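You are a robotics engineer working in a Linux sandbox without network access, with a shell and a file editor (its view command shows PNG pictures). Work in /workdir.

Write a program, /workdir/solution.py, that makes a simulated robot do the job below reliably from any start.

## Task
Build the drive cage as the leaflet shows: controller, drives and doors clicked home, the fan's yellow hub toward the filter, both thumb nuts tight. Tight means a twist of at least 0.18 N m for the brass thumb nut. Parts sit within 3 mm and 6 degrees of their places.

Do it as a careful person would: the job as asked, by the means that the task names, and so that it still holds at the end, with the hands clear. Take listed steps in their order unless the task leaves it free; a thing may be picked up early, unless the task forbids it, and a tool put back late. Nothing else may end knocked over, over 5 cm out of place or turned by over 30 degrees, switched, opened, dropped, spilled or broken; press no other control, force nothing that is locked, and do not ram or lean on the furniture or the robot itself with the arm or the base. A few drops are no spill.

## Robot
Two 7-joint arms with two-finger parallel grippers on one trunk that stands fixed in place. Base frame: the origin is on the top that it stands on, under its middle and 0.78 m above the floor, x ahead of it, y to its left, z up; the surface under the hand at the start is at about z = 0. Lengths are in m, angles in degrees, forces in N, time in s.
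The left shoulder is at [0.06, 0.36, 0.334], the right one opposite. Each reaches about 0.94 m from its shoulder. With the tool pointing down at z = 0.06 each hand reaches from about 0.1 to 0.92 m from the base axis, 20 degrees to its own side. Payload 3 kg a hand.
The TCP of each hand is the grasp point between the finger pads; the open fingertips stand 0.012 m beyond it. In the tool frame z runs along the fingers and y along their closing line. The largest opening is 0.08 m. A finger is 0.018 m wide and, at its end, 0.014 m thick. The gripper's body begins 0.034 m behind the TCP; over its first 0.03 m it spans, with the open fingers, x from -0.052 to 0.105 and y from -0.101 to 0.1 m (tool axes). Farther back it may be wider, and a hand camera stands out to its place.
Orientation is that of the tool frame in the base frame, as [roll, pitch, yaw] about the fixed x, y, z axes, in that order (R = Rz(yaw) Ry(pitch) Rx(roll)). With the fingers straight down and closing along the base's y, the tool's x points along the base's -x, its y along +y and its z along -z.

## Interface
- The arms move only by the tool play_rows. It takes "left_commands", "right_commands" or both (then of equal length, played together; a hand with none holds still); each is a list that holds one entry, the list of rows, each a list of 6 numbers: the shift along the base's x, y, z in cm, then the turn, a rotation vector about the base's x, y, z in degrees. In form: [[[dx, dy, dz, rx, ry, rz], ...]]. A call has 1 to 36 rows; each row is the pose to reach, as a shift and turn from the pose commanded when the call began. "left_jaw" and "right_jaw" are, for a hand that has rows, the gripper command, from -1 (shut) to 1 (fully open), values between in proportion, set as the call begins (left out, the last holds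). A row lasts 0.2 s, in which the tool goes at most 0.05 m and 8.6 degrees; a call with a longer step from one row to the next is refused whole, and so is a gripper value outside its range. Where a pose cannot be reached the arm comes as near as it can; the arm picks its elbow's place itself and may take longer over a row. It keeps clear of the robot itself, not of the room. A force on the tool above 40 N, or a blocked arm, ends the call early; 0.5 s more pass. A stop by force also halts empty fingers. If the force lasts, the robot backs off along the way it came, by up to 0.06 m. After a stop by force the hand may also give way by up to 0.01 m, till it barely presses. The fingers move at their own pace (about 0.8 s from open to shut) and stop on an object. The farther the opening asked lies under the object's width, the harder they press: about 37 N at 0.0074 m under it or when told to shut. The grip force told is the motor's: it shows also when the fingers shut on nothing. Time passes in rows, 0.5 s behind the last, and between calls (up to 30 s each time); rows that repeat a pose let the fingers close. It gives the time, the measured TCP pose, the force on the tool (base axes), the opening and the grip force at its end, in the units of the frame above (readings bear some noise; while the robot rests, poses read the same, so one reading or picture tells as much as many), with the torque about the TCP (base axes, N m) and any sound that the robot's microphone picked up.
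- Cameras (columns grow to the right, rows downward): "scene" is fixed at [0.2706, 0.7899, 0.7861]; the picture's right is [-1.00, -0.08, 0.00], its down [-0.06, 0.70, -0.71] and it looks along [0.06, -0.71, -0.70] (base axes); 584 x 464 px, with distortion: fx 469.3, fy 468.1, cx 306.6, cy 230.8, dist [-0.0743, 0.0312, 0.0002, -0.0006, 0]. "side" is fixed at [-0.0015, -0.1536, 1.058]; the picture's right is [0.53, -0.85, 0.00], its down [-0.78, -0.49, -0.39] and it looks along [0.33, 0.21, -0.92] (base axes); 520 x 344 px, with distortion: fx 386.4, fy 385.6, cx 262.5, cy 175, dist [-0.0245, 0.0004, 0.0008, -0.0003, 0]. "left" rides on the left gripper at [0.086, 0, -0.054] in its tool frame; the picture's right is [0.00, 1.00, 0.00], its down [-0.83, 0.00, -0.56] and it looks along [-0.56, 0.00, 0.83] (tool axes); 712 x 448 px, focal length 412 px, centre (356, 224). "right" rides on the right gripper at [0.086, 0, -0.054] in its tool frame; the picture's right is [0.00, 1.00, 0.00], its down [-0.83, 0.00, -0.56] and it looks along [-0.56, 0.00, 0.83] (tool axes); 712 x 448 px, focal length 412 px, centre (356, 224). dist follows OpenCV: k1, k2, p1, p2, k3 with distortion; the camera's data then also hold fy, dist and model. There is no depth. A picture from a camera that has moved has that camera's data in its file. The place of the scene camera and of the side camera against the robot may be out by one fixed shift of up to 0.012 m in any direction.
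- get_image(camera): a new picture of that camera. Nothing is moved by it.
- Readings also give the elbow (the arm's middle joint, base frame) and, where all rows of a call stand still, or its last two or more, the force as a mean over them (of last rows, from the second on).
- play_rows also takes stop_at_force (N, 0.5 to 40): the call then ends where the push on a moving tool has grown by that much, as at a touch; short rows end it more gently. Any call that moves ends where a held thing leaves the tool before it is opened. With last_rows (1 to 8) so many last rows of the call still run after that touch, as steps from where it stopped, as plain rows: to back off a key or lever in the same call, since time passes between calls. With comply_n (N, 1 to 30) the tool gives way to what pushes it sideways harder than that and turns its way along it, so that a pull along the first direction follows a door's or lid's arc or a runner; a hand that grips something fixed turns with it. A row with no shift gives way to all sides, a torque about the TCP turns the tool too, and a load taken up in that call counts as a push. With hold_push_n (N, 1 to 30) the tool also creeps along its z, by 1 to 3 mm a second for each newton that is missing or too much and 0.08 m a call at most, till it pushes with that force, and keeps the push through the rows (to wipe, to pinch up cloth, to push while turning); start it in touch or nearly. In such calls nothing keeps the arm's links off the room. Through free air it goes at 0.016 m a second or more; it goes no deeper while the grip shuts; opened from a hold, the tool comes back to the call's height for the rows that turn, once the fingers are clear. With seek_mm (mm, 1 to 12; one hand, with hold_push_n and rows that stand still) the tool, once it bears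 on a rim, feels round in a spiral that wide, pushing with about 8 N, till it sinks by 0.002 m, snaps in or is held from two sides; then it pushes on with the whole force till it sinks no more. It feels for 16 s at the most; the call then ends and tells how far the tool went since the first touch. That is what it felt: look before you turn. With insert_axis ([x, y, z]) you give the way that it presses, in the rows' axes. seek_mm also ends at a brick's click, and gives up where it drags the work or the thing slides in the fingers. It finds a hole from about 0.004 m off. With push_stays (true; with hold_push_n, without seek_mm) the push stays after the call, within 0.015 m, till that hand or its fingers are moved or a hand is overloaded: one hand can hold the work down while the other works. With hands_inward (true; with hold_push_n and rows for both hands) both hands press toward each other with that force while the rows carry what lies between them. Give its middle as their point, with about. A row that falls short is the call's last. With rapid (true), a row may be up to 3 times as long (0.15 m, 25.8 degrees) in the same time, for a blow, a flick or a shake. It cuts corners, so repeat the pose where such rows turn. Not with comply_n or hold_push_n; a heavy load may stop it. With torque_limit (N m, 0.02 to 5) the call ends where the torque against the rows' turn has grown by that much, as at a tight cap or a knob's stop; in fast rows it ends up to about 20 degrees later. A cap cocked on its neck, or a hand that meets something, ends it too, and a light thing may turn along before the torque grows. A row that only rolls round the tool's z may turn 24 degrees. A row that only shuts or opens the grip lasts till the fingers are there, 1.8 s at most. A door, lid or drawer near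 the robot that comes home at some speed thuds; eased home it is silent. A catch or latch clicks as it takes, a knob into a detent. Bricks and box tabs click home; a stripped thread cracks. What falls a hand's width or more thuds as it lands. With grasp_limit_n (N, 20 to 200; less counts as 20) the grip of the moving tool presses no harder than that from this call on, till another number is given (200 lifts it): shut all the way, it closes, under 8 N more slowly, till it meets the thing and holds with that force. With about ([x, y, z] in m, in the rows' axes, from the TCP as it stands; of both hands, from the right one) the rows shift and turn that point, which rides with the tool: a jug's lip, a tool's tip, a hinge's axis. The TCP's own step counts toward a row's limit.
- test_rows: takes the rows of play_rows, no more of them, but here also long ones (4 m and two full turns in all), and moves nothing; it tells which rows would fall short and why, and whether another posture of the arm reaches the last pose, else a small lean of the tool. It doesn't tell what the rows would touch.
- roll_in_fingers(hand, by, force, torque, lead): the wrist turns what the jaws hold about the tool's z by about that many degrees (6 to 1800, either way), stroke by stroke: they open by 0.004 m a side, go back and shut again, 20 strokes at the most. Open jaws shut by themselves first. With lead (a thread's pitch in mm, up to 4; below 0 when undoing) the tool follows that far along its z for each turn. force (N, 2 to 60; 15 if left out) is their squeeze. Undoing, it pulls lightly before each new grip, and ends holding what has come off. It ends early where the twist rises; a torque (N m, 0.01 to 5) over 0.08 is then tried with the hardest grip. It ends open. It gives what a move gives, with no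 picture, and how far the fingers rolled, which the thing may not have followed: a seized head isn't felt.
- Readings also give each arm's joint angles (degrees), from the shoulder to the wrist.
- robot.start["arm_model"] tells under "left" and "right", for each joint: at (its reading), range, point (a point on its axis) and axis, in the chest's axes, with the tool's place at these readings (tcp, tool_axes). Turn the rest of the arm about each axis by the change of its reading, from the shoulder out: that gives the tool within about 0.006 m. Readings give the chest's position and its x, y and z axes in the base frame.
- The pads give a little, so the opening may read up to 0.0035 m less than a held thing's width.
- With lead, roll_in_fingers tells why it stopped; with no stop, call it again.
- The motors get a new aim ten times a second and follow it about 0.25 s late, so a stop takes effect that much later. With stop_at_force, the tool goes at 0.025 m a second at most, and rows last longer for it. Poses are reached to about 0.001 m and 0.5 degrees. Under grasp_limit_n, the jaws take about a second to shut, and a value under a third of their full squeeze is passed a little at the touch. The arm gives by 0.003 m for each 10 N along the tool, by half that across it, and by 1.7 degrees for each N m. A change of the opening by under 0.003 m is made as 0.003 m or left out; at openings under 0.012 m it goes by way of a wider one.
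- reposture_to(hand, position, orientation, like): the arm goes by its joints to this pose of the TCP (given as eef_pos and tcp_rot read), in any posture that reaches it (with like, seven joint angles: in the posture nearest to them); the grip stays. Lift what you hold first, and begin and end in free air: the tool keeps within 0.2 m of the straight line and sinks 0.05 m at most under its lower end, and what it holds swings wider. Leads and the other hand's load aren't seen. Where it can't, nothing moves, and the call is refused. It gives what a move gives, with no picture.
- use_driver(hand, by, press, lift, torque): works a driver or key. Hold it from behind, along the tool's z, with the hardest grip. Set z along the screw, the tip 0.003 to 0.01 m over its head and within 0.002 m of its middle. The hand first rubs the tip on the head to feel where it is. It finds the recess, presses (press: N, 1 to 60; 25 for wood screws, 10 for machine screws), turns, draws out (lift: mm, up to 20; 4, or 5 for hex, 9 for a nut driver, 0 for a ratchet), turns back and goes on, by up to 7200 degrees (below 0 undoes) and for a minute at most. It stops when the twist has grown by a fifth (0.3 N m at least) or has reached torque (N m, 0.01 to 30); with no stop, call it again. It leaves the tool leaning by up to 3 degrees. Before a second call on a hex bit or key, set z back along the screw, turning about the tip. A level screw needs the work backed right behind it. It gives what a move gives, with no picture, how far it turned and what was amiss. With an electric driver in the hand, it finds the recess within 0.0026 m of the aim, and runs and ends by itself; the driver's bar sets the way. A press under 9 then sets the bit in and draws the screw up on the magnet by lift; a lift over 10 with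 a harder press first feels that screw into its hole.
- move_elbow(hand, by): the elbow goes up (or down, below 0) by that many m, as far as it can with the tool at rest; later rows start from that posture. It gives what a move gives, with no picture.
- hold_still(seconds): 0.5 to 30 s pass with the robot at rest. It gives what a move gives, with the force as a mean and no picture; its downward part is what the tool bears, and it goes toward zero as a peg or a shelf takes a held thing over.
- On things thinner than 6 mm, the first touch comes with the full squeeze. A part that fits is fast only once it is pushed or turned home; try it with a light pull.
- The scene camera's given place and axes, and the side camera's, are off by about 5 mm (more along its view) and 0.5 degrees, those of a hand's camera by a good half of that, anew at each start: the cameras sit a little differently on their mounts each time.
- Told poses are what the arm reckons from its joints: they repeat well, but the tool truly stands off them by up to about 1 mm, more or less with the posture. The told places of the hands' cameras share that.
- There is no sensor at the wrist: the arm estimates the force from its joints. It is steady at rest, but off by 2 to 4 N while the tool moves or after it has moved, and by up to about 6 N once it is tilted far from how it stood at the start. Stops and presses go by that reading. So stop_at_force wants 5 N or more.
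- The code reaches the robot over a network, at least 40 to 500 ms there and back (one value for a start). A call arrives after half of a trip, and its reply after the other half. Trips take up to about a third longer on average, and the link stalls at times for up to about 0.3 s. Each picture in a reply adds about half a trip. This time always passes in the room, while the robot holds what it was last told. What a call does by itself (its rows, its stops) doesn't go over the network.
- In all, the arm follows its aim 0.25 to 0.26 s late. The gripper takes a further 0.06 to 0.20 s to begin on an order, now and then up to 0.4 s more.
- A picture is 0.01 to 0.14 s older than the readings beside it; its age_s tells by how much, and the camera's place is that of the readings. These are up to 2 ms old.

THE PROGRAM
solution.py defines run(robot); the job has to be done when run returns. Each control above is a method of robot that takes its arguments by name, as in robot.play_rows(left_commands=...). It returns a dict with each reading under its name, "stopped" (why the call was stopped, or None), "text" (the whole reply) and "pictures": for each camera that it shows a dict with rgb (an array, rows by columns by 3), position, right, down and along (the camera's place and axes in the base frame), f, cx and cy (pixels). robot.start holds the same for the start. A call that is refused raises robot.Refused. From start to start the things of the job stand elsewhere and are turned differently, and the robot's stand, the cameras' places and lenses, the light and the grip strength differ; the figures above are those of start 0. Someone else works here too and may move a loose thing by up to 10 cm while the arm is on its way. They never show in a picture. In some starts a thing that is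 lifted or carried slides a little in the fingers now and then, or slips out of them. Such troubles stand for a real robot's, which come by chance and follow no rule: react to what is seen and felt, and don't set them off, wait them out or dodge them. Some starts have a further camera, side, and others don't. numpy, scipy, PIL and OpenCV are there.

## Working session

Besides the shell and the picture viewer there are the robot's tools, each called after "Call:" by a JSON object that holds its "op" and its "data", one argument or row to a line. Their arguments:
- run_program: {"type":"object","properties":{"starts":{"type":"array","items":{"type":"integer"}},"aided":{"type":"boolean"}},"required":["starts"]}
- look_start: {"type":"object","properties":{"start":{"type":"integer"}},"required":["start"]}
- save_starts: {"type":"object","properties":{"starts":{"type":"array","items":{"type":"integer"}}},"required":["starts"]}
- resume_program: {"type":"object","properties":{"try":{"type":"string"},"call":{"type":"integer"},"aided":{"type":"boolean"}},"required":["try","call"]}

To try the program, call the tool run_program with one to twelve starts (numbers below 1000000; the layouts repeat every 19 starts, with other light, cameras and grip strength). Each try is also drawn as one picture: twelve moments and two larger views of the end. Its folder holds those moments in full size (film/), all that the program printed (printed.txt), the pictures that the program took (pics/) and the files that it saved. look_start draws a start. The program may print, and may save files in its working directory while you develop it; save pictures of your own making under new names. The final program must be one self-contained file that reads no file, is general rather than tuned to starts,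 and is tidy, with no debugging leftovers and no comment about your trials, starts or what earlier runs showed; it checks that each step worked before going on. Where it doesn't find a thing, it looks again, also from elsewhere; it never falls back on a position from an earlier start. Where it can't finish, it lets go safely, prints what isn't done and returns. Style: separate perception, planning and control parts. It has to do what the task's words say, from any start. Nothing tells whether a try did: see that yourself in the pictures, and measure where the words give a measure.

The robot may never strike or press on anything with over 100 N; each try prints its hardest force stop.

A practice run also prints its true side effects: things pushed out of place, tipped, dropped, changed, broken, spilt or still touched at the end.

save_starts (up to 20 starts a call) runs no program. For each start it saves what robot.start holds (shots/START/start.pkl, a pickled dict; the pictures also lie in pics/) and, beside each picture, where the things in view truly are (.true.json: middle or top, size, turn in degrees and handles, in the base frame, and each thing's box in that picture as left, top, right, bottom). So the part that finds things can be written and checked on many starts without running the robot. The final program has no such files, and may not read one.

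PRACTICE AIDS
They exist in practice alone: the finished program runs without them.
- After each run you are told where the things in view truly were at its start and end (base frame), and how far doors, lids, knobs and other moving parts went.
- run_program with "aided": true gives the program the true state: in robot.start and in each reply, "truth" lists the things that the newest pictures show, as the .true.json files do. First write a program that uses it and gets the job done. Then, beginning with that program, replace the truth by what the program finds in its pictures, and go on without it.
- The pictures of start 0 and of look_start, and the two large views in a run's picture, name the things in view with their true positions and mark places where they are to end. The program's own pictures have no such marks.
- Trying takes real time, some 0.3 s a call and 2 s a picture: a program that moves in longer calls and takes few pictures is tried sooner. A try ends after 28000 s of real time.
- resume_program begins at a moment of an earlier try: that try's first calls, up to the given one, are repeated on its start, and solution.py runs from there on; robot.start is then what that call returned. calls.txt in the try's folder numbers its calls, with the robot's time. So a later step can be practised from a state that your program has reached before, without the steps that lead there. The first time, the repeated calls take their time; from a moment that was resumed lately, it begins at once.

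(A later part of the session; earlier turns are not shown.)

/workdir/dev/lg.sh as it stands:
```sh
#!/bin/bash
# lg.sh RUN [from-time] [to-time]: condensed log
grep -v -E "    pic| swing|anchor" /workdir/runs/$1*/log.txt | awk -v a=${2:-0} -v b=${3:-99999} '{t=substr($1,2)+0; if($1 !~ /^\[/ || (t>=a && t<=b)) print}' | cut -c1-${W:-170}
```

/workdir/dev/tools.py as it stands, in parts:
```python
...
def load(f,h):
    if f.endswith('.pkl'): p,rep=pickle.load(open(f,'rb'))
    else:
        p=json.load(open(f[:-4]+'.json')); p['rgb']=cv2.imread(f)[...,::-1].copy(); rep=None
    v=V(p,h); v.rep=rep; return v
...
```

Call:
{"op": "run_program", "data": {
  "starts": [61,62,44,45,65,66,57],
  "aided": false
}}

```text
start 61: the program ran to its end; ended at 1471 s after 658 calls; force stops 0; side effects: none; picture: runs/049_start61/film.png
truly, at the start (base frame, m): cage fan middle [0.28, -0.354, 0.043], turned -89.0 degrees; dust filter middle [0.337, 0.36, 0.072], turned -54.0 degrees; lock bar middle [0.432, -0.286, 0.019], turned -102.0 degrees; slim drive middle [0.429, 0.234, 0.058], turned -54.0 degrees; slim drive middle [0.412, 0.259, 0.058], turned -54.0 degrees; slim drive middle [0.394, 0.283, 0.058], turned -54.0 degrees; slim drive middle [0.376, 0.307, 0.058], turned -54.0 degrees; bay door middle [0.157, -0.14, 0.011], turned -51.0 degrees; bay door middle [0.163, 0.016, 0.011], turned 57.0 degrees; bay door middle [0.428, -0.037, 0.011], turned 109.0 degrees; bay door middle [0.408, -0.11, 0.011], turned -75.0 degrees; brass thumb nut middle [0.369, -0.32, 0.015], turned -160.0 degrees; brass thumb nut middle [0.198, -0.067, 0.007], turned 72.0 degrees; controller board middle [0.359, 0.331, 0.063], turned -54.0 degrees; drive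 cage leaflet middle [0.604, -0.077, 0.133], turned -93.0 degrees; drive rest middle [0.383, 0.297, 0.014], turned -54.0 degrees
truly, at the end (base frame, m): cage fan middle [0.29, -0.022, 0.097], turned -90.0 degrees; dust filter middle [0.29, -0.05, 0.084], turned -90.0 degrees; lock bar middle [0.312, 0.03, 0.139], turned -90.0 degrees; slim drive middle [0.29, 0.056, 0.07], turned -90.0 degrees; slim drive middle [0.29, 0.08, 0.07], turned -90.0 degrees; slim drive middle [0.29, 0.032, 0.07], turned -90.0 degrees; slim drive middle [0.29, 0.008, 0.07], turned -90.0 degrees; bay door middle [0.29, 0.032, 0.136], turned -90.0 degrees; bay door middle [0.29, 0.008, 0.136], turned -90.0 degrees; bay door middle [0.29, 0.056, 0.136], turned -91.0 degrees; bay door middle [0.29, 0.08, 0.136], turned -91.0 degrees; brass thumb nut middle [0.312, 0.13, 0.15], turned 167.0 degrees; brass thumb nut middle [0.312, -0.07, 0.15], turned 159.0 degrees; controller board middle [0.29, 0.103, 0.075], turned -90.0 degrees; drive rest middle [0.383, 0.297, 0.014], turned -54.0 degrees; lock bar rest middle [0.413, -0.282, 0.008], turned -102.0 degrees
The drive cage is built.
real time 1193 s, robot 1471 s, 169 pictures

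start 62: the program ran to its end; ended at 1399 s after 633 calls; force stops 0; side effects: none; picture: runs/049_start62/film.png
truly, at the start (base frame, m): cage fan middle [0.192, -0.186, 0.043], turned -112.0 degrees; dust filter middle [0.332, 0.502, 0.072], turned -85.0 degrees; lock bar middle [0.447, -0.191, 0.019], turned -104.0 degrees; slim drive middle [0.347, 0.347, 0.058], turned -85.0 degrees; slim drive middle [0.344, 0.377, 0.058], turned -85.0 degrees; slim drive middle [0.341, 0.407, 0.058], turned -85.0 degrees; slim drive middle [0.338, 0.437, 0.058], turned -85.0 degrees; bay door middle [0.568, -0.016, 0.011], turned -52.0 degrees; bay door middle [0.187, -0.101, 0.018], turned 70.0 degrees; bay door middle [0.55, -0.175, 0.011], turned -1.0 degrees; bay door middle [0.185, -0.236, 0.011], turned 61.0 degrees; brass thumb nut middle [0.511, 0.174, 0.007], turned 54.0 degrees; brass thumb nut middle [0.461, 0.122, 0.007], turned 125.0 degrees; controller board middle [0.335, 0.466, 0.063], turned -85.0 degrees; drive cage leaflet middle [0.729, 0.116, 0.133], turned -88.0 degrees; drive rest middle [0.339, 0.425, 0.014], turned -85.0 degrees
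truly, at the end (base frame, m): cage fan middle [0.34, 0.078, 0.097], turned -90.0 degrees; dust filter middle [0.34, 0.05, 0.084], turned -90.0 degrees; lock bar middle [0.363, 0.129, 0.139], turned -90.0 degrees; slim drive middle [0.34, 0.18, 0.07], turned -90.0 degrees; slim drive middle [0.34, 0.156, 0.07], turned -90.0 degrees; slim drive middle [0.34, 0.132, 0.07], turned -90.0 degrees; slim drive middle [0.34, 0.108, 0.07], turned -90.0 degrees; bay door middle [0.34, 0.132, 0.136], turned -90.0 degrees; bay door middle [0.34, 0.108, 0.136], turned -90.0 degrees; bay door middle [0.34, 0.18, 0.136], turned -91.0 degrees; bay door middle [0.34, 0.156, 0.136], turned -90.0 degrees; brass thumb nut middle [0.362, 0.03, 0.15], turned 27.0 degrees; brass thumb nut middle [0.362, 0.23, 0.15], turned 126.0 degrees; controller board middle [0.34, 0.203, 0.075], turned -90.0 degrees; drive rest middle [0.339, 0.425, 0.014], turned -85.0 degrees
door: it isn't where it was
The drive cage is built.
real time 1152 s, robot 1399 s, 177 pictures

start 44: the program ran to its end; ended at 1461 s after 622 calls; force stops 0; side effects: none; picture: runs/049_start44/film.png
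truly, at the start (base frame, m): cage fan middle [0.315, -0.428, 0.043], turned -90.0 degrees; dust filter middle [0.252, 0.303, 0.072], turned -88.0 degrees; lock bar middle [0.484, -0.325, 0.019], turned -89.0 degrees; slim drive middle [0.259, 0.147, 0.058], turned -88.0 degrees; slim drive middle [0.258, 0.177, 0.058], turned -88.0 degrees; slim drive middle [0.256, 0.207, 0.058], turned -88.0 degrees; slim drive middle [0.255, 0.237, 0.058], turned -88.0 degrees; bay door middle [0.284, -0.522, 0.011], turned -126.0 degrees; bay door middle [0.342, -0.224, 0.013], turned -98.0 degrees; bay door middle [0.242, -0.201, 0.011], turned -88.0 degrees; bay door middle [0.203, -0.435, 0.011], turned -115.0 degrees; brass thumb nut middle [0.22, -0.082, 0.007], turned -43.0 degrees; brass thumb nut middle [0.593, -0.364, 0.007], turned 40.0 degrees; controller board middle [0.254, 0.266, 0.063], turned -88.0 degrees; drive cage leaflet middle [0.701, -0.092, 0.133], turned -98.0 degrees; lock bar rest middle [0.464, -0.326, 0.008], turned -89.0 degrees
truly, at the end (base frame, m): cage fan middle [0.339, -0.123, 0.097], turned -90.0 degrees; dust filter middle [0.339, -0.15, 0.084], turned -90.0 degrees; lock bar middle [0.362, -0.071, 0.139], turned -90.0 degrees; slim drive middle [0.34, -0.02, 0.07], turned -90.0 degrees; slim drive middle [0.34, -0.044, 0.07], turned -90.0 degrees; slim drive middle [0.34, -0.068, 0.07], turned -90.0 degrees; slim drive middle [0.34, -0.092, 0.07], turned -90.0 degrees; bay door middle [0.34, -0.02, 0.136], turned -90.0 degrees; bay door middle [0.34, -0.068, 0.136], turned -90.0 degrees; bay door middle [0.34, -0.044, 0.136], turned -90.0 degrees; bay door middle [0.34, -0.092, 0.136], turned -90.0 degrees; brass thumb nut middle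 [0.362, -0.17, 0.15], turned -101.0 degrees; brass thumb nut middle [0.362, 0.03, 0.15], turned 17.0 degrees; controller board middle [0.34, 0.002, 0.075], turned -90.0 degrees; beeper middle [0.38, 0.534, 0.017], turned -90.0 degrees; push pin middle [0.38, 0.574, 0.025], turned -90.0 degrees
door: it isn't where it was
The drive cage is built.
real time 1142 s, robot 1461 s, 173 pictures

start 45: the program ran to its end; ended at 1647 s after 654 calls; force stops 0; side effects: none; picture: runs/049_start45/film.png
truly, at the start (base frame, m): cage fan middle [0.325, -0.326, 0.043], turned -92.0 degrees; dust filter middle [0.214, 0.382, 0.072], turned -63.0 degrees; lock bar middle [0.455, -0.228, 0.019], turned -90.0 degrees; slim drive middle [0.285, 0.244, 0.058], turned -63.0 degrees; slim drive middle [0.272, 0.27, 0.058], turned -63.0 degrees; slim drive middle [0.258, 0.297, 0.058], turned -63.0 degrees; slim drive middle [0.244, 0.324, 0.058], turned -63.0 degrees; bay door middle [0.503, 0.038, 0.011], turned -157.0 degrees; bay door middle [0.201, -0.298, 0.011], turned 20.0 degrees; bay door middle [0.304, -0.395, 0.011], turned -110.0 degrees; bay door middle [0.22, 0.03, 0.011], turned -72.0 degrees; brass thumb nut middle [0.439, -0.069, 0.007], turned -95.0 degrees; brass thumb nut middle [0.515, -0.156, 0.007], turned 71.0 degrees; controller board middle [0.231, 0.35, 0.063], turned -63.0 degrees; drive cage leaflet middle [0.669, 0.11, 0.133], turned -89.0 degrees; lock bar rest middle [0.435, -0.228, 0.008], turned -90.0 degrees
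truly, at the end (base frame, m): cage fan middle [0.34, -0.022, 0.097], turned -90.0 degrees; dust filter middle [0.339, -0.05, 0.084], turned -90.0 degrees; lock bar middle [0.362, 0.03, 0.139], turned -90.0 degrees; slim drive middle [0.34, 0.08, 0.07], turned -90.0 degrees; slim drive middle [0.34, 0.056, 0.07], turned -90.0 degrees; slim drive middle [0.34, 0.032, 0.07], turned -90.0 degrees; slim drive middle [0.34, 0.008, 0.07], turned -90.0 degrees; bay door middle [0.34, 0.032, 0.136], turned -90.0 degrees; bay door middle [0.34, 0.08, 0.136], turned -90.0 degrees; bay door middle [0.34, 0.008, 0.136], turned -90.0 degrees; bay door middle [0.34, 0.056, 0.136], turned -90.0 degrees; brass thumb nut middle [0.362, -0.07, 0.15], turned -142.0 degrees; brass thumb nut middle [0.362, 0.13, 0.15], turned 85.0 degrees; controller board middle [0.34, 0.103, 0.075], turned -90.0 degrees
filter: it isn't where it was
The drive cage is built.
real time 1243 s, robot 1647 s, 180 pictures

start 65: the program ran to its end; ended at 1383 s after 658 calls; force stops 0; side effects: none; picture: runs/049_start65/film.png
truly, at the start (base frame, m): cage fan middle [0.381, -0.322, 0.043], turned -85.0 degrees; dust filter middle [0.453, 0.406, 0.072], turned -109.0 degrees; lock bar middle [0.532, -0.25, 0.019], turned -88.0 degrees; slim drive middle [0.402, 0.259, 0.058], turned -109.0 degrees; slim drive middle [0.412, 0.287, 0.058], turned -109.0 degrees; slim drive middle [0.421, 0.315, 0.058], turned -109.0 degrees; slim drive middle [0.431, 0.344, 0.058], turned -109.0 degrees; bay door middle [0.194, -0.066, 0.011], turned -165.0 degrees; bay door middle [0.476, -0.34, 0.019], turned -171.0 degrees; bay door middle [0.506, -0.084, 0.011], turned 107.0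 degrees; bay door middle [0.392, -0.43, 0.011], turned -137.0 degrees; brass thumb nut middle [0.437, 0.019, 0.007], turned -26.0 degrees; brass thumb nut middle [0.465, -0.255, 0.01], turned -121.0 degrees; controller board middle [0.441, 0.372, 0.063], turned -109.0 degrees; drive cage leaflet middle [0.69, 0.091, 0.133], turned -85.0 degrees; lock bar rest middle [0.512, -0.251, 0.008], turned -88.0 degrees
truly, at the end (base frame, m): cage fan middle [0.34, -0.023, 0.097], turned -90.0 degrees; dust filter middle [0.34, -0.051, 0.084], turned -90.0 degrees; lock bar middle [0.362, 0.03, 0.139], turned 90.0 degrees; slim drive middle [0.34, 0.056, 0.07], turned -90.0 degrees; slim drive middle [0.34, 0.08, 0.07], turned -90.0 degrees; slim drive middle [0.34, 0.008, 0.07], turned -90.0 degrees; slim drive middle [0.34, 0.032, 0.07], turned -90.0 degrees; bay door middle [0.34, 0.008, 0.136], turned -90.0 degrees; bay door middle [0.34, 0.08, 0.136], turned -90.0 degrees; bay door middle [0.34, 0.032, 0.136], turned -90.0 degrees; bay door middle [0.34, 0.056, 0.136], turned -91.0 degrees; brass thumb nut middle [0.362, 0.13, 0.15], turned -48.0 degrees; brass thumb nut middle [0.362, -0.07, 0.15], turned -140.0 degrees; controller board middle [0.34, 0.102, 0.075], turned -90.0 degrees; drive rest middle [0.427, 0.332, 0.014], turned -109.0 degrees
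The drive cage is built.
real time 1096 s, robot 1383 s, 175 pictures

start 66: the program ran to its end; ended at 1622 s after 697 calls; force stops 0; side effects: none; picture: runs/049_start66/film.png
truly, at the start (base frame, m): cage fan middle [0.231, -0.291, 0.043], turned -87.0 degrees; dust filter middle [0.361, 0.409, 0.072], turned -98.0 degrees; lock bar middle [0.36, -0.205, 0.019], turned -90.0 degrees; slim drive middle [0.338, 0.255, 0.058], turned -98.0 degrees; slim drive middle [0.343, 0.285, 0.058], turned -98.0 degrees; slim drive middle [0.347, 0.314, 0.058], turned -98.0 degrees; slim drive middle [0.351, 0.344, 0.058], turned -98.0 degrees; bay door middle [0.134, -0.098, 0.011], turned 0.0 degrees; bay door middle [0.388, 0.1, 0.011], turned 51.0 degrees; bay door middle [0.433, -0.225, 0.011], turned 87.0 degrees; bay door middle [0.131, -0.023, 0.011], turned -60.0 degrees; brass thumb nut middle [0.464, -0.175, 0.007], turned 111.0 degrees; brass thumb nut middle [0.397, -0.028, 0.007], turned 98.0 degrees; controller board middle [0.356, 0.373, 0.063], turned -98.0 degrees; drive cage leaflet middle [0.557, 0.077, 0.133], turned -93.0 degrees; drive rest middle [0.35, 0.332, 0.014], turned -98.0 degrees
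truly, at the end (base frame, m): cage fan middle [0.239, 0.028, 0.097], turned -90.0 degrees; dust filter middle [0.239, 0.0, 0.084], turned -90.0 degrees; lock bar middle [0.262, 0.08, 0.139], turned -90.0 degrees; slim drive middle [0.24, 0.106, 0.07], turned -90.0 degrees; slim drive middle [0.24, 0.082, 0.07], turned -90.0 degrees; slim drive middle [0.24, 0.058, 0.07], turned -90.0 degrees; slim drive middle [0.24, 0.13, 0.07], turned -90.0 degrees; bay door middle [0.24, 0.082, 0.136], turned -90.0 degrees; bay door middle [0.24, 0.13, 0.136], turned -90.0 degrees; bay door middle [0.24, 0.106, 0.136], turned -90.0 degrees; bay door middle [0.24, 0.058, 0.136], turned -90.0 degrees; brass thumb nut middle [0.262, -0.02, 0.15], turned 114.0 degrees; brass thumb nut middle [0.262, 0.18, 0.15], turned 38.0 degrees; controller board middle [0.24, 0.153, 0.075], turned -90.0 degrees; drive rest middle [0.35, 0.332, 0.014], turned -98.0 degrees
fan: the left arm was stopped: stopped in row 5 (left hand): the held thing left the tool; the commanded pose is now the measured one
door: the right arm was stopped: stopped in row 5 (right hand): the held thing left the tool; the commanded pose is now the measured one
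The drive cage is built.
real time 1295 s, robot 1622 s, 187 pictures

start 57: the program ran to its end; ended at 1428 s after 626 calls; force stops 1, the hardest at 40 N; side effects: none; picture: runs/049_start57/film.png
truly, at the start (base frame, m): cage fan middle [0.305, -0.248, 0.043], turned -73.0 degrees; dust filter middle [0.377, 0.467, 0.072], turned -97.0 degrees; lock bar middle [0.463, -0.129, 0.019], turned -96.0 degrees; slim drive middle [0.358, 0.312, 0.058], turned -97.0 degrees; slim drive middle [0.362, 0.342, 0.058], turned -97.0 degrees; slim drive middle [0.365, 0.371, 0.058], turned -97.0 degrees; slim drive middle [0.369, 0.401, 0.058], turned -97.0 degrees; bay door middle [0.512, 0.17, 0.011], turned -63.0 degrees; bay door middle [0.229, 0.133, 0.011], turned 138.0 degrees; bay door middle [0.232, -0.307, 0.011], turned 63.0 degrees; bay door middle [0.466, 0.066, 0.011], turned -8.0 degrees; brass thumb nut middle [0.179, 0.045, 0.007], turned -82.0 degrees; brass thumb nut middle [0.532, -0.161, 0.007], turned -49.0 degrees; controller board middle [0.373, 0.43, 0.063], turned -97.0 degrees; drive cage frame middle [0.34, 0.13, 0.083], turned -90.0 degrees; drive rest middle [0.368, 0.389, 0.014], turned -97.0 degrees
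truly, at the end (base frame, m): cage fan middle [0.34, 0.078, 0.097], turned -90.0 degrees; dust filter middle [0.34, 0.05, 0.084], turned -90.0 degrees; lock bar middle [0.362, 0.13, 0.139], turned -90.0 degrees; slim drive middle [0.34, 0.108, 0.07], turned -90.0 degrees; slim drive middle [0.34, 0.132, 0.07], turned -90.0 degrees; slim drive middle [0.34, 0.156, 0.07], turned -90.0 degrees; slim drive middle [0.34, 0.18, 0.07], turned -90.0 degrees; bay door middle [0.34, 0.132, 0.136], turned -90.0 degrees; bay door middle [0.34, 0.108, 0.136], turned -90.0 degrees; bay door middle [0.34, 0.156, 0.136], turned -90.0 degrees; bay door middle [0.34, 0.18, 0.136], turned -90.0 degrees; brass thumb nut middle [0.362, 0.03, 0.15], turned -85.0 degrees; brass thumb nut middle [0.362, 0.23, 0.15], turned -17.0 degrees; controller board middle [0.34, 0.203, 0.075], turned -90.0 degrees; drive rest middle [0.367, 0.389, 0.014], turned -97.0 degrees
fan: the right arm was stopped: stopped in row 6 (right hand): the held thing left the tool; the commanded pose is now the measured one
The drive cage is built.
real time 1134 s, robot 1428 s, 173 pictures
```

```bash
cd /workdir; for r in 049_start61 049_start62 049_start44 049_start45 049_start65 049_start66 049_start57; do echo "== $r"; W=150 dev/lg.sh $r | grep -E "TROUBLE|refused|lowered .* (-?[12]\.00|-?0\.00) \[|pressed (27|33)|put away|drag|fallen" | grep -vE "lowered [-0-9. ]+ -?0\.00 \[" | head -20; done
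```

```text
== 049_start61
[155 347]  pressed 27.00 0.78 [-1.3 -1.6  2.6] 1
[821 783]  lowered -0.10 0.00 -1.00 [ 0.1 -2.3 10.5]
[891 827] refused left [  -4.7   10.    11.3  125.4    9.3   49.6 -120.3] [  5.79  19.33   5.11 128.36 133.78  15.21  29.  ] <run_path>.Refusal: the r
[893 829] refused left [  -4.7   10.    11.3  125.4    9.4   49.6 -120.3] [  5.79  19.33   5.11 128.36 133.78  15.21  29.  ] <run_path>.Refusal: the r
[1010 896] refused right [ 56.6  -9.   -2.8 151.5   3.4  33.9 -38.9] [  69.42  -42.1   -78.75  166.46  -65.33   46.24 -107.  ] <run_path>.Refusal: the
[1013 897] refused right [ 56.6  -9.   -2.8 151.5   3.4  33.9 -38.9] [  69.42  -42.1   -78.75  166.46  -65.33   46.24 -107.  ] <run_path>.Refusal: the
[1015 897] refused right [ 63.3 -25.9 -41.3 159.1 -31.3  40.  -72.9] [  69.42  -42.1   -78.75  166.46  -65.33   46.24 -107.  ] <run_path>.Refusal: the
[1016 898] refused right [ 64.7 -32.9 -58.2 163.  -46.5  42.1 -91.5] [  69.42  -42.1   -78.75  166.46  -65.33   46.24 -107.  ] <run_path>.Refusal: the
[1017 898] refused right [  65.5  -35.9  -66.8  165.   -53.9   42.7 -100.9] [  69.42  -42.1   -78.75  166.46  -65.33   46.24 -107.  ] <run_path>.Refus
== 049_start62
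[110 331] fallen controller <335.6 464.4 63.0|0.1 -0.6 -83.4> (0.7359741161719896, 603) <334.8 467.3 63.3|-0.8 2.3 -84.4>
[545 608]  lowered 1.30 0.00 1.00 [-2.5  0.  11.1]
[700 713] TROUBLE it isn't where it was
== 049_start44
[165 345]  pressed 27.00 0.89 [ 0.6 -0.7  0.6] 1
[573 592]  lowered 0.90 0.00 1.00 [-5.4  0.  14.9]
[615 619] TROUBLE it isn't where it was
[720 681]  lowered 2.28 0.00 -1.00 [-0.9  1.3  1.9]
== 049_start45
[118 326] fallen controller <232.8 351.0 62.1|0.9 1.7 -61.9> None None
[456 527]  pressed 27.00 0.58 [-0.2  0.5  1. ] 1
[525 575] TROUBLE it isn't where it was
[843 759]  lowered 1.07 0.00 1.00 [-1.5 -0.7 12.1]
== 049_start65
[750 713] refused right [ 56.7   0.6   4.8 152.3  14.1  45.4  20. ] [136.51 -82.6  -71.17 169.38 -80.12  87.3   97.  ] <run_path>.Refusal: the robot r
[752 714] refused right [ 56.7   0.6   4.8 152.3  14.1  45.4  20. ] [136.51 -82.6  -71.17 169.38 -80.12  87.3   97.  ] <run_path>.Refusal: the robot r
[754 715] refused right [ 92.5 -39.4 -29.3 161.2 -30.5  64.7  56.2] [136.51 -82.6  -71.17 169.38 -80.12  87.3   97.  ] <run_path>.Refusal: the robot r
[756 715] refused right [116.2 -62.4 -51.4 165.  -56.6  77.7  77.8] [136.51 -82.6  -71.17 169.38 -80.12  87.3   97.  ] <run_path>.Refusal: the robot r
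[757 716] refused right [124.8 -69.9 -60.1 167.4 -66.9  80.   86.4] [136.51 -82.6  -71.17 169.38 -80.12  87.3   97.  ] <run_path>.Refusal: the robot r
[826 757]  lowered 2.04 0.00 -1.00 [-1.5  1.4  0.5]
== 049_start66
[422 525] TROUBLE the left arm was stopped: stopped in row 5 (left hand): the held thing left the tool; the commanded pose is now the measured one
[454 552] fallen fan <290.3 -347.9 42.3|0.4 0.2 5.4> (0.6509707948855754, 548) <287.2 -359.5 12.8|-3.1 82.7 38.8>
[690 697]  lowered 2.13 0.00 -1.00 [-0.3  3.   2.6]
[996 895] TROUBLE the right arm was stopped: stopped in row 5 (right hand): the held thing left the tool; the commanded pose is now the measured one
== 049_start57
[381 478] TROUBLE the right arm was stopped: stopped in row 6 (right hand): the held thing left the tool; the commanded pose is now the measured one
[561 584]  lowered 0.13 0.00 -1.00 [-2.3  1.4 11.4]
[931 826]  lowered 1.02 0.00 1.00 [-1.4  0.5  6.9]
```

```bash
cd /workdir; grep -h "refused" runs/04[89]_*/log.txt | sed 's/.*reposture_to: //' | sort | uniq -c; grep -h "refused" runs/0[34]*/log.txt | cut -c1-150 | awk '{$1="";$2="";print}' | sed 's/.*\] \[/[/' | cut -c1-70 | sort | uniq -c | sort -rn | head -40; python3 -c "
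import pickle
s=pickle.load(open('runs/049_start65/start.pkl','rb'));print(s['arm_model']['left']['range'])"; sed -n 1,64p src/g_clearance.py
```

```text
     22 it found no way there; nothing moved
      8 [ 68.94 -40.42 -71.07 166.35 -72.87 28.4 33. ] <run_path>.Refusal: the
      6 [ 15.87 1.11 20.35 135.89 21.71 42.36 -6.21] Refused: it found no way 
      5 [136.51 -82.6 -71.17 169.38 -80.12 87.3 97. ] <run_path>.Refusal: the 
      5 [111.92 -76.63 -71.12 169.6 -72.79 65.37 13. ] Refused: it found no wa
      4 [ 75.16 29.98 -1.01 96.14 0.53 53.9 -103. ] Refused: it found
      4 [ 74.96 30.01 -0.78 96.07 0.46 54. -103. ] Refused: it found
      4 [ 69.84 -43.14 -79.2 166.41 -66.17 47.17 -107. ] Refused: it found no 
      4 [ 69.42 -42.1 -78.75 166.46 -65.33 46.24 -107. ] <run_path>.Refusal: t
      3 [ 72.24 41.49 2.57 76.42 -1.72 62.89 -167. ] Refused: it found no way
      3 [ 72.22 41.46 2.62 76.48 -1.76 62.87 -167. ] Refused: it found no way
      3 [ 72.11 41.25 2.81 76.85 -1.92 62.61 -167. ] Refused: it found no way
      2 [-23.87 8.21 93.79 142.64 -7.06 24.12 -15. ] Refused: it found no way 
      2 [ 74.71 29.94 -0.5 96.15 0.26 54.03 -103. ] Refused: it found
      2 [ 69.84 -43.14 -79.2 166.41 -66.17 47.17 -107. ] Refused: it foun
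      2 [ 6.16 18.56 3.34 129.93 133.79 18.58 29. ] Refused: it found no way
      2 [ 5.79 19.33 5.11 128.36 133.78 15.21 29. ] <run_path>.Refusal: the r
      2 [ 0.82 11.55 6.17 139.54 106.63 12.62 -127. ] <run_path>.Refusal: the
      1 [ 94.12 -6.07 -62.8 138.75 -13.77 55.45 44.98] Refused: it found no wa
      1 [ 75.15 30.74 0.41 91.04 -3.48 52.01 -100.56] Refused: it found
      1 [ 74.18 36.92 -1.86 84.55 1.34 58.58 -95. ] Refused: it found no way t
      1 [ 72.24 41.49 2.57 76.42 -1.72 62.89 -167. ] Refused: it found
      1 [ 72.22 41.46 2.62 76.48 -1.76 62.87 -167. ] Refused: it found
      1 [ 72.11 41.25 2.81 76.85 -1.92 62.61 -167. ] Refused: it found
      1 [ 70.95 -30.15 -31.59 136.39 -24.44 73.32 4.15] Refused: it found no w
      1 [ 70.95 -30.15 -31.59 136.39 -24.44 73.29 4.15] Refused: it found no w
      1 [ 69.42 -42.1 -78.75 166.46 -65.33 46.24 -107. ] <run_path>.Refus
      1 [ 64.58 37.65 13.81 85.78 -10.62 59.75 -130.05] Refused: it found
      1 [ 64.58 37.54 13.8 86.02 -10.63 59.45 -130.1 ] Refused: it found
      1 [ 64.46 37.42 13.9 86.07 -10.62 59.56 -130.15] Refused: it found
      1 [ 64.42 -5.54 -41.44 125.25 -24.65 87.49 16.06] Refused: it found no w
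      1 [ 64.42 -5.54 -41.44 125.25 -24.61 87.46 16.03] Refused: it found no w
      1 [ 59.39 41.48 21.1 80.64 -16.16 62.62 -143.57] Refused: it found
      1 [ 59.33 41.16 21.1 81.04 -16.06 62.33 -143.73] Refused: it found
      1 [ 59.29 41.32 21.2 80.96 -16.22 62.22 -143.65] Refused: it found
      1 [ 3.9 -52.98 -8.72 129.32 -7.14 103.25 -3. ] Refused: it found no way 
      1 [ 26.13 -12.45 -14.72 143.44 71.61 18.88 16.09] Refused: it found no w
[[-164.0, 164.0], [-99.0, 99.0], [-164.0, 164.0], [6.0, 174.0], [-164.0, 164.0], [-33.0, 179.0], [-209.0, 119.0]]


PALM = Boxes.spanning((pm(22), pm(103), (-62, -34)), (pm(31), pm(103), (-100, -62)), (pm(30), pm(92), (-152, -100)),
                      ((-52, -20), pm(19), (-88, -46)), ((71, 113), pm(15), (-88, -45)), ((20, 75), pm(11), (-95, -56)),
                      (pm(45), pm(45), (-160, -98))).grown(3)


def finger_boxes(opening):
    face = opening / MM / 2
    return Boxes.spanning(*[(pm(width), (s * (face + inner), s * (face + outer)), span) for s in (-1, 1)
                            for width, inner, outer, span in ((9.2, 0, 14, (-6.5, 12.2)), (10, 2, 17, (-11, -6.5)),
                                                              (10.5, 2, 21.5, (-17, -11)), (10.5, 2, 26, (-36, -17)))])


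def hand_boxes(opening):
    return PALM + finger_boxes(opening)


ROLLING = Boxes.spanning((pm(110), pm(110), (-100, -34)))  # the room that the hand sweeps as it rolls
PALM_SHAPE = Shape([Solid(corners / MM, "finger", plain=True) for corners in PALM.grown(-2).corners()])


class ArmBody:
    """The links of an arm as boxes, each with its margin."""

    def __init__(self, linkage):
        self.linkage = linkage
        points, axes = linkage.points, linkage.axes
        upward = axes[2] * np.sign(axes[2] @ (points[3] - points[0]))
        forward = axes[4] * np.sign(axes[4] @ (points[4] - points[3]))
        inward = -axes[5] * np.sign(points[0, 1])  # the arms are mirror images, and each forearm bulges inward
        along = linkage.tool[:3, 2]
        knuckle = points[6] + along * ((points[4] - points[6]) @ along)

        def link(index, origin, y, z, rounding, *spans):
            pose = frame(origin, np.c_[np.cross(y, z), y, z])
            return index, Boxes.spanning(*spans, rounding=rounding).grown(8).at(pose)

        self.links = [
            link(0, points[0], axes[1], UP, 35, (pm(56), pm(130), pm(56)), (pm(56), pm(105), (-140, 0))),
            link(2, points[0], axes[3], upward, 45, (pm(56), pm(56), (100, 330))),
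            link(2, points[3], axes[3], upward, 35, (pm(56), pm(112), pm(56))),
            link(4, points[4], axes[5], forward, 45, (pm(56), pm(56), (-410, -150))),
            link(4, points[4], inward, forward, 25, (pm(46), (-10, 130), (-220, 48))),
            link(5, points[4], axes[5], along, 15, (pm(46), pm(52), pm(48))),
            link(5, knuckle, axes[5], along, 25, (pm(45), pm(45), (-84, 70)))]
        x, y = points[0, :2] / MM
        self.base = (Boxes.spanning(((x - 160, x + 75), (y - 97, y + 97), (-30, 65)), rounding=20)
                     + Boxes.spanning(((x - 130, x + 62), (y - 62, y + 62), (0, 160)),
                                      ((x - 60, x + 60), (y - 60, y + 60), (0, 395)), rounding=50)).grown(3)

    def placed(self, q, which):
        turns, shifts = self.linkage.links(q)
        poses = np.tile(np.eye(4), turns.shape[:2] + (1, 1))
        poses[..., :3, :3], poses[..., :3, 3] = turns, shifts
        return [boxes.at(poses[:, index]) for index, boxes in self.links[which]]

    def boxes(self, q, which=slice(None)):
        return sum(self.placed(q, which), NO_BOXES)

    def gaps(self, paths, room, far):
        """For each posture of some paths, the gap between the links beyond the shoulder and the room."""
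        return np.min([boxes.clearances(room, far) for boxes in self.placed(paths.reshape(-1, 7), slice(1, None))],
                      axis=0).reshape(paths.shape[:2])
```

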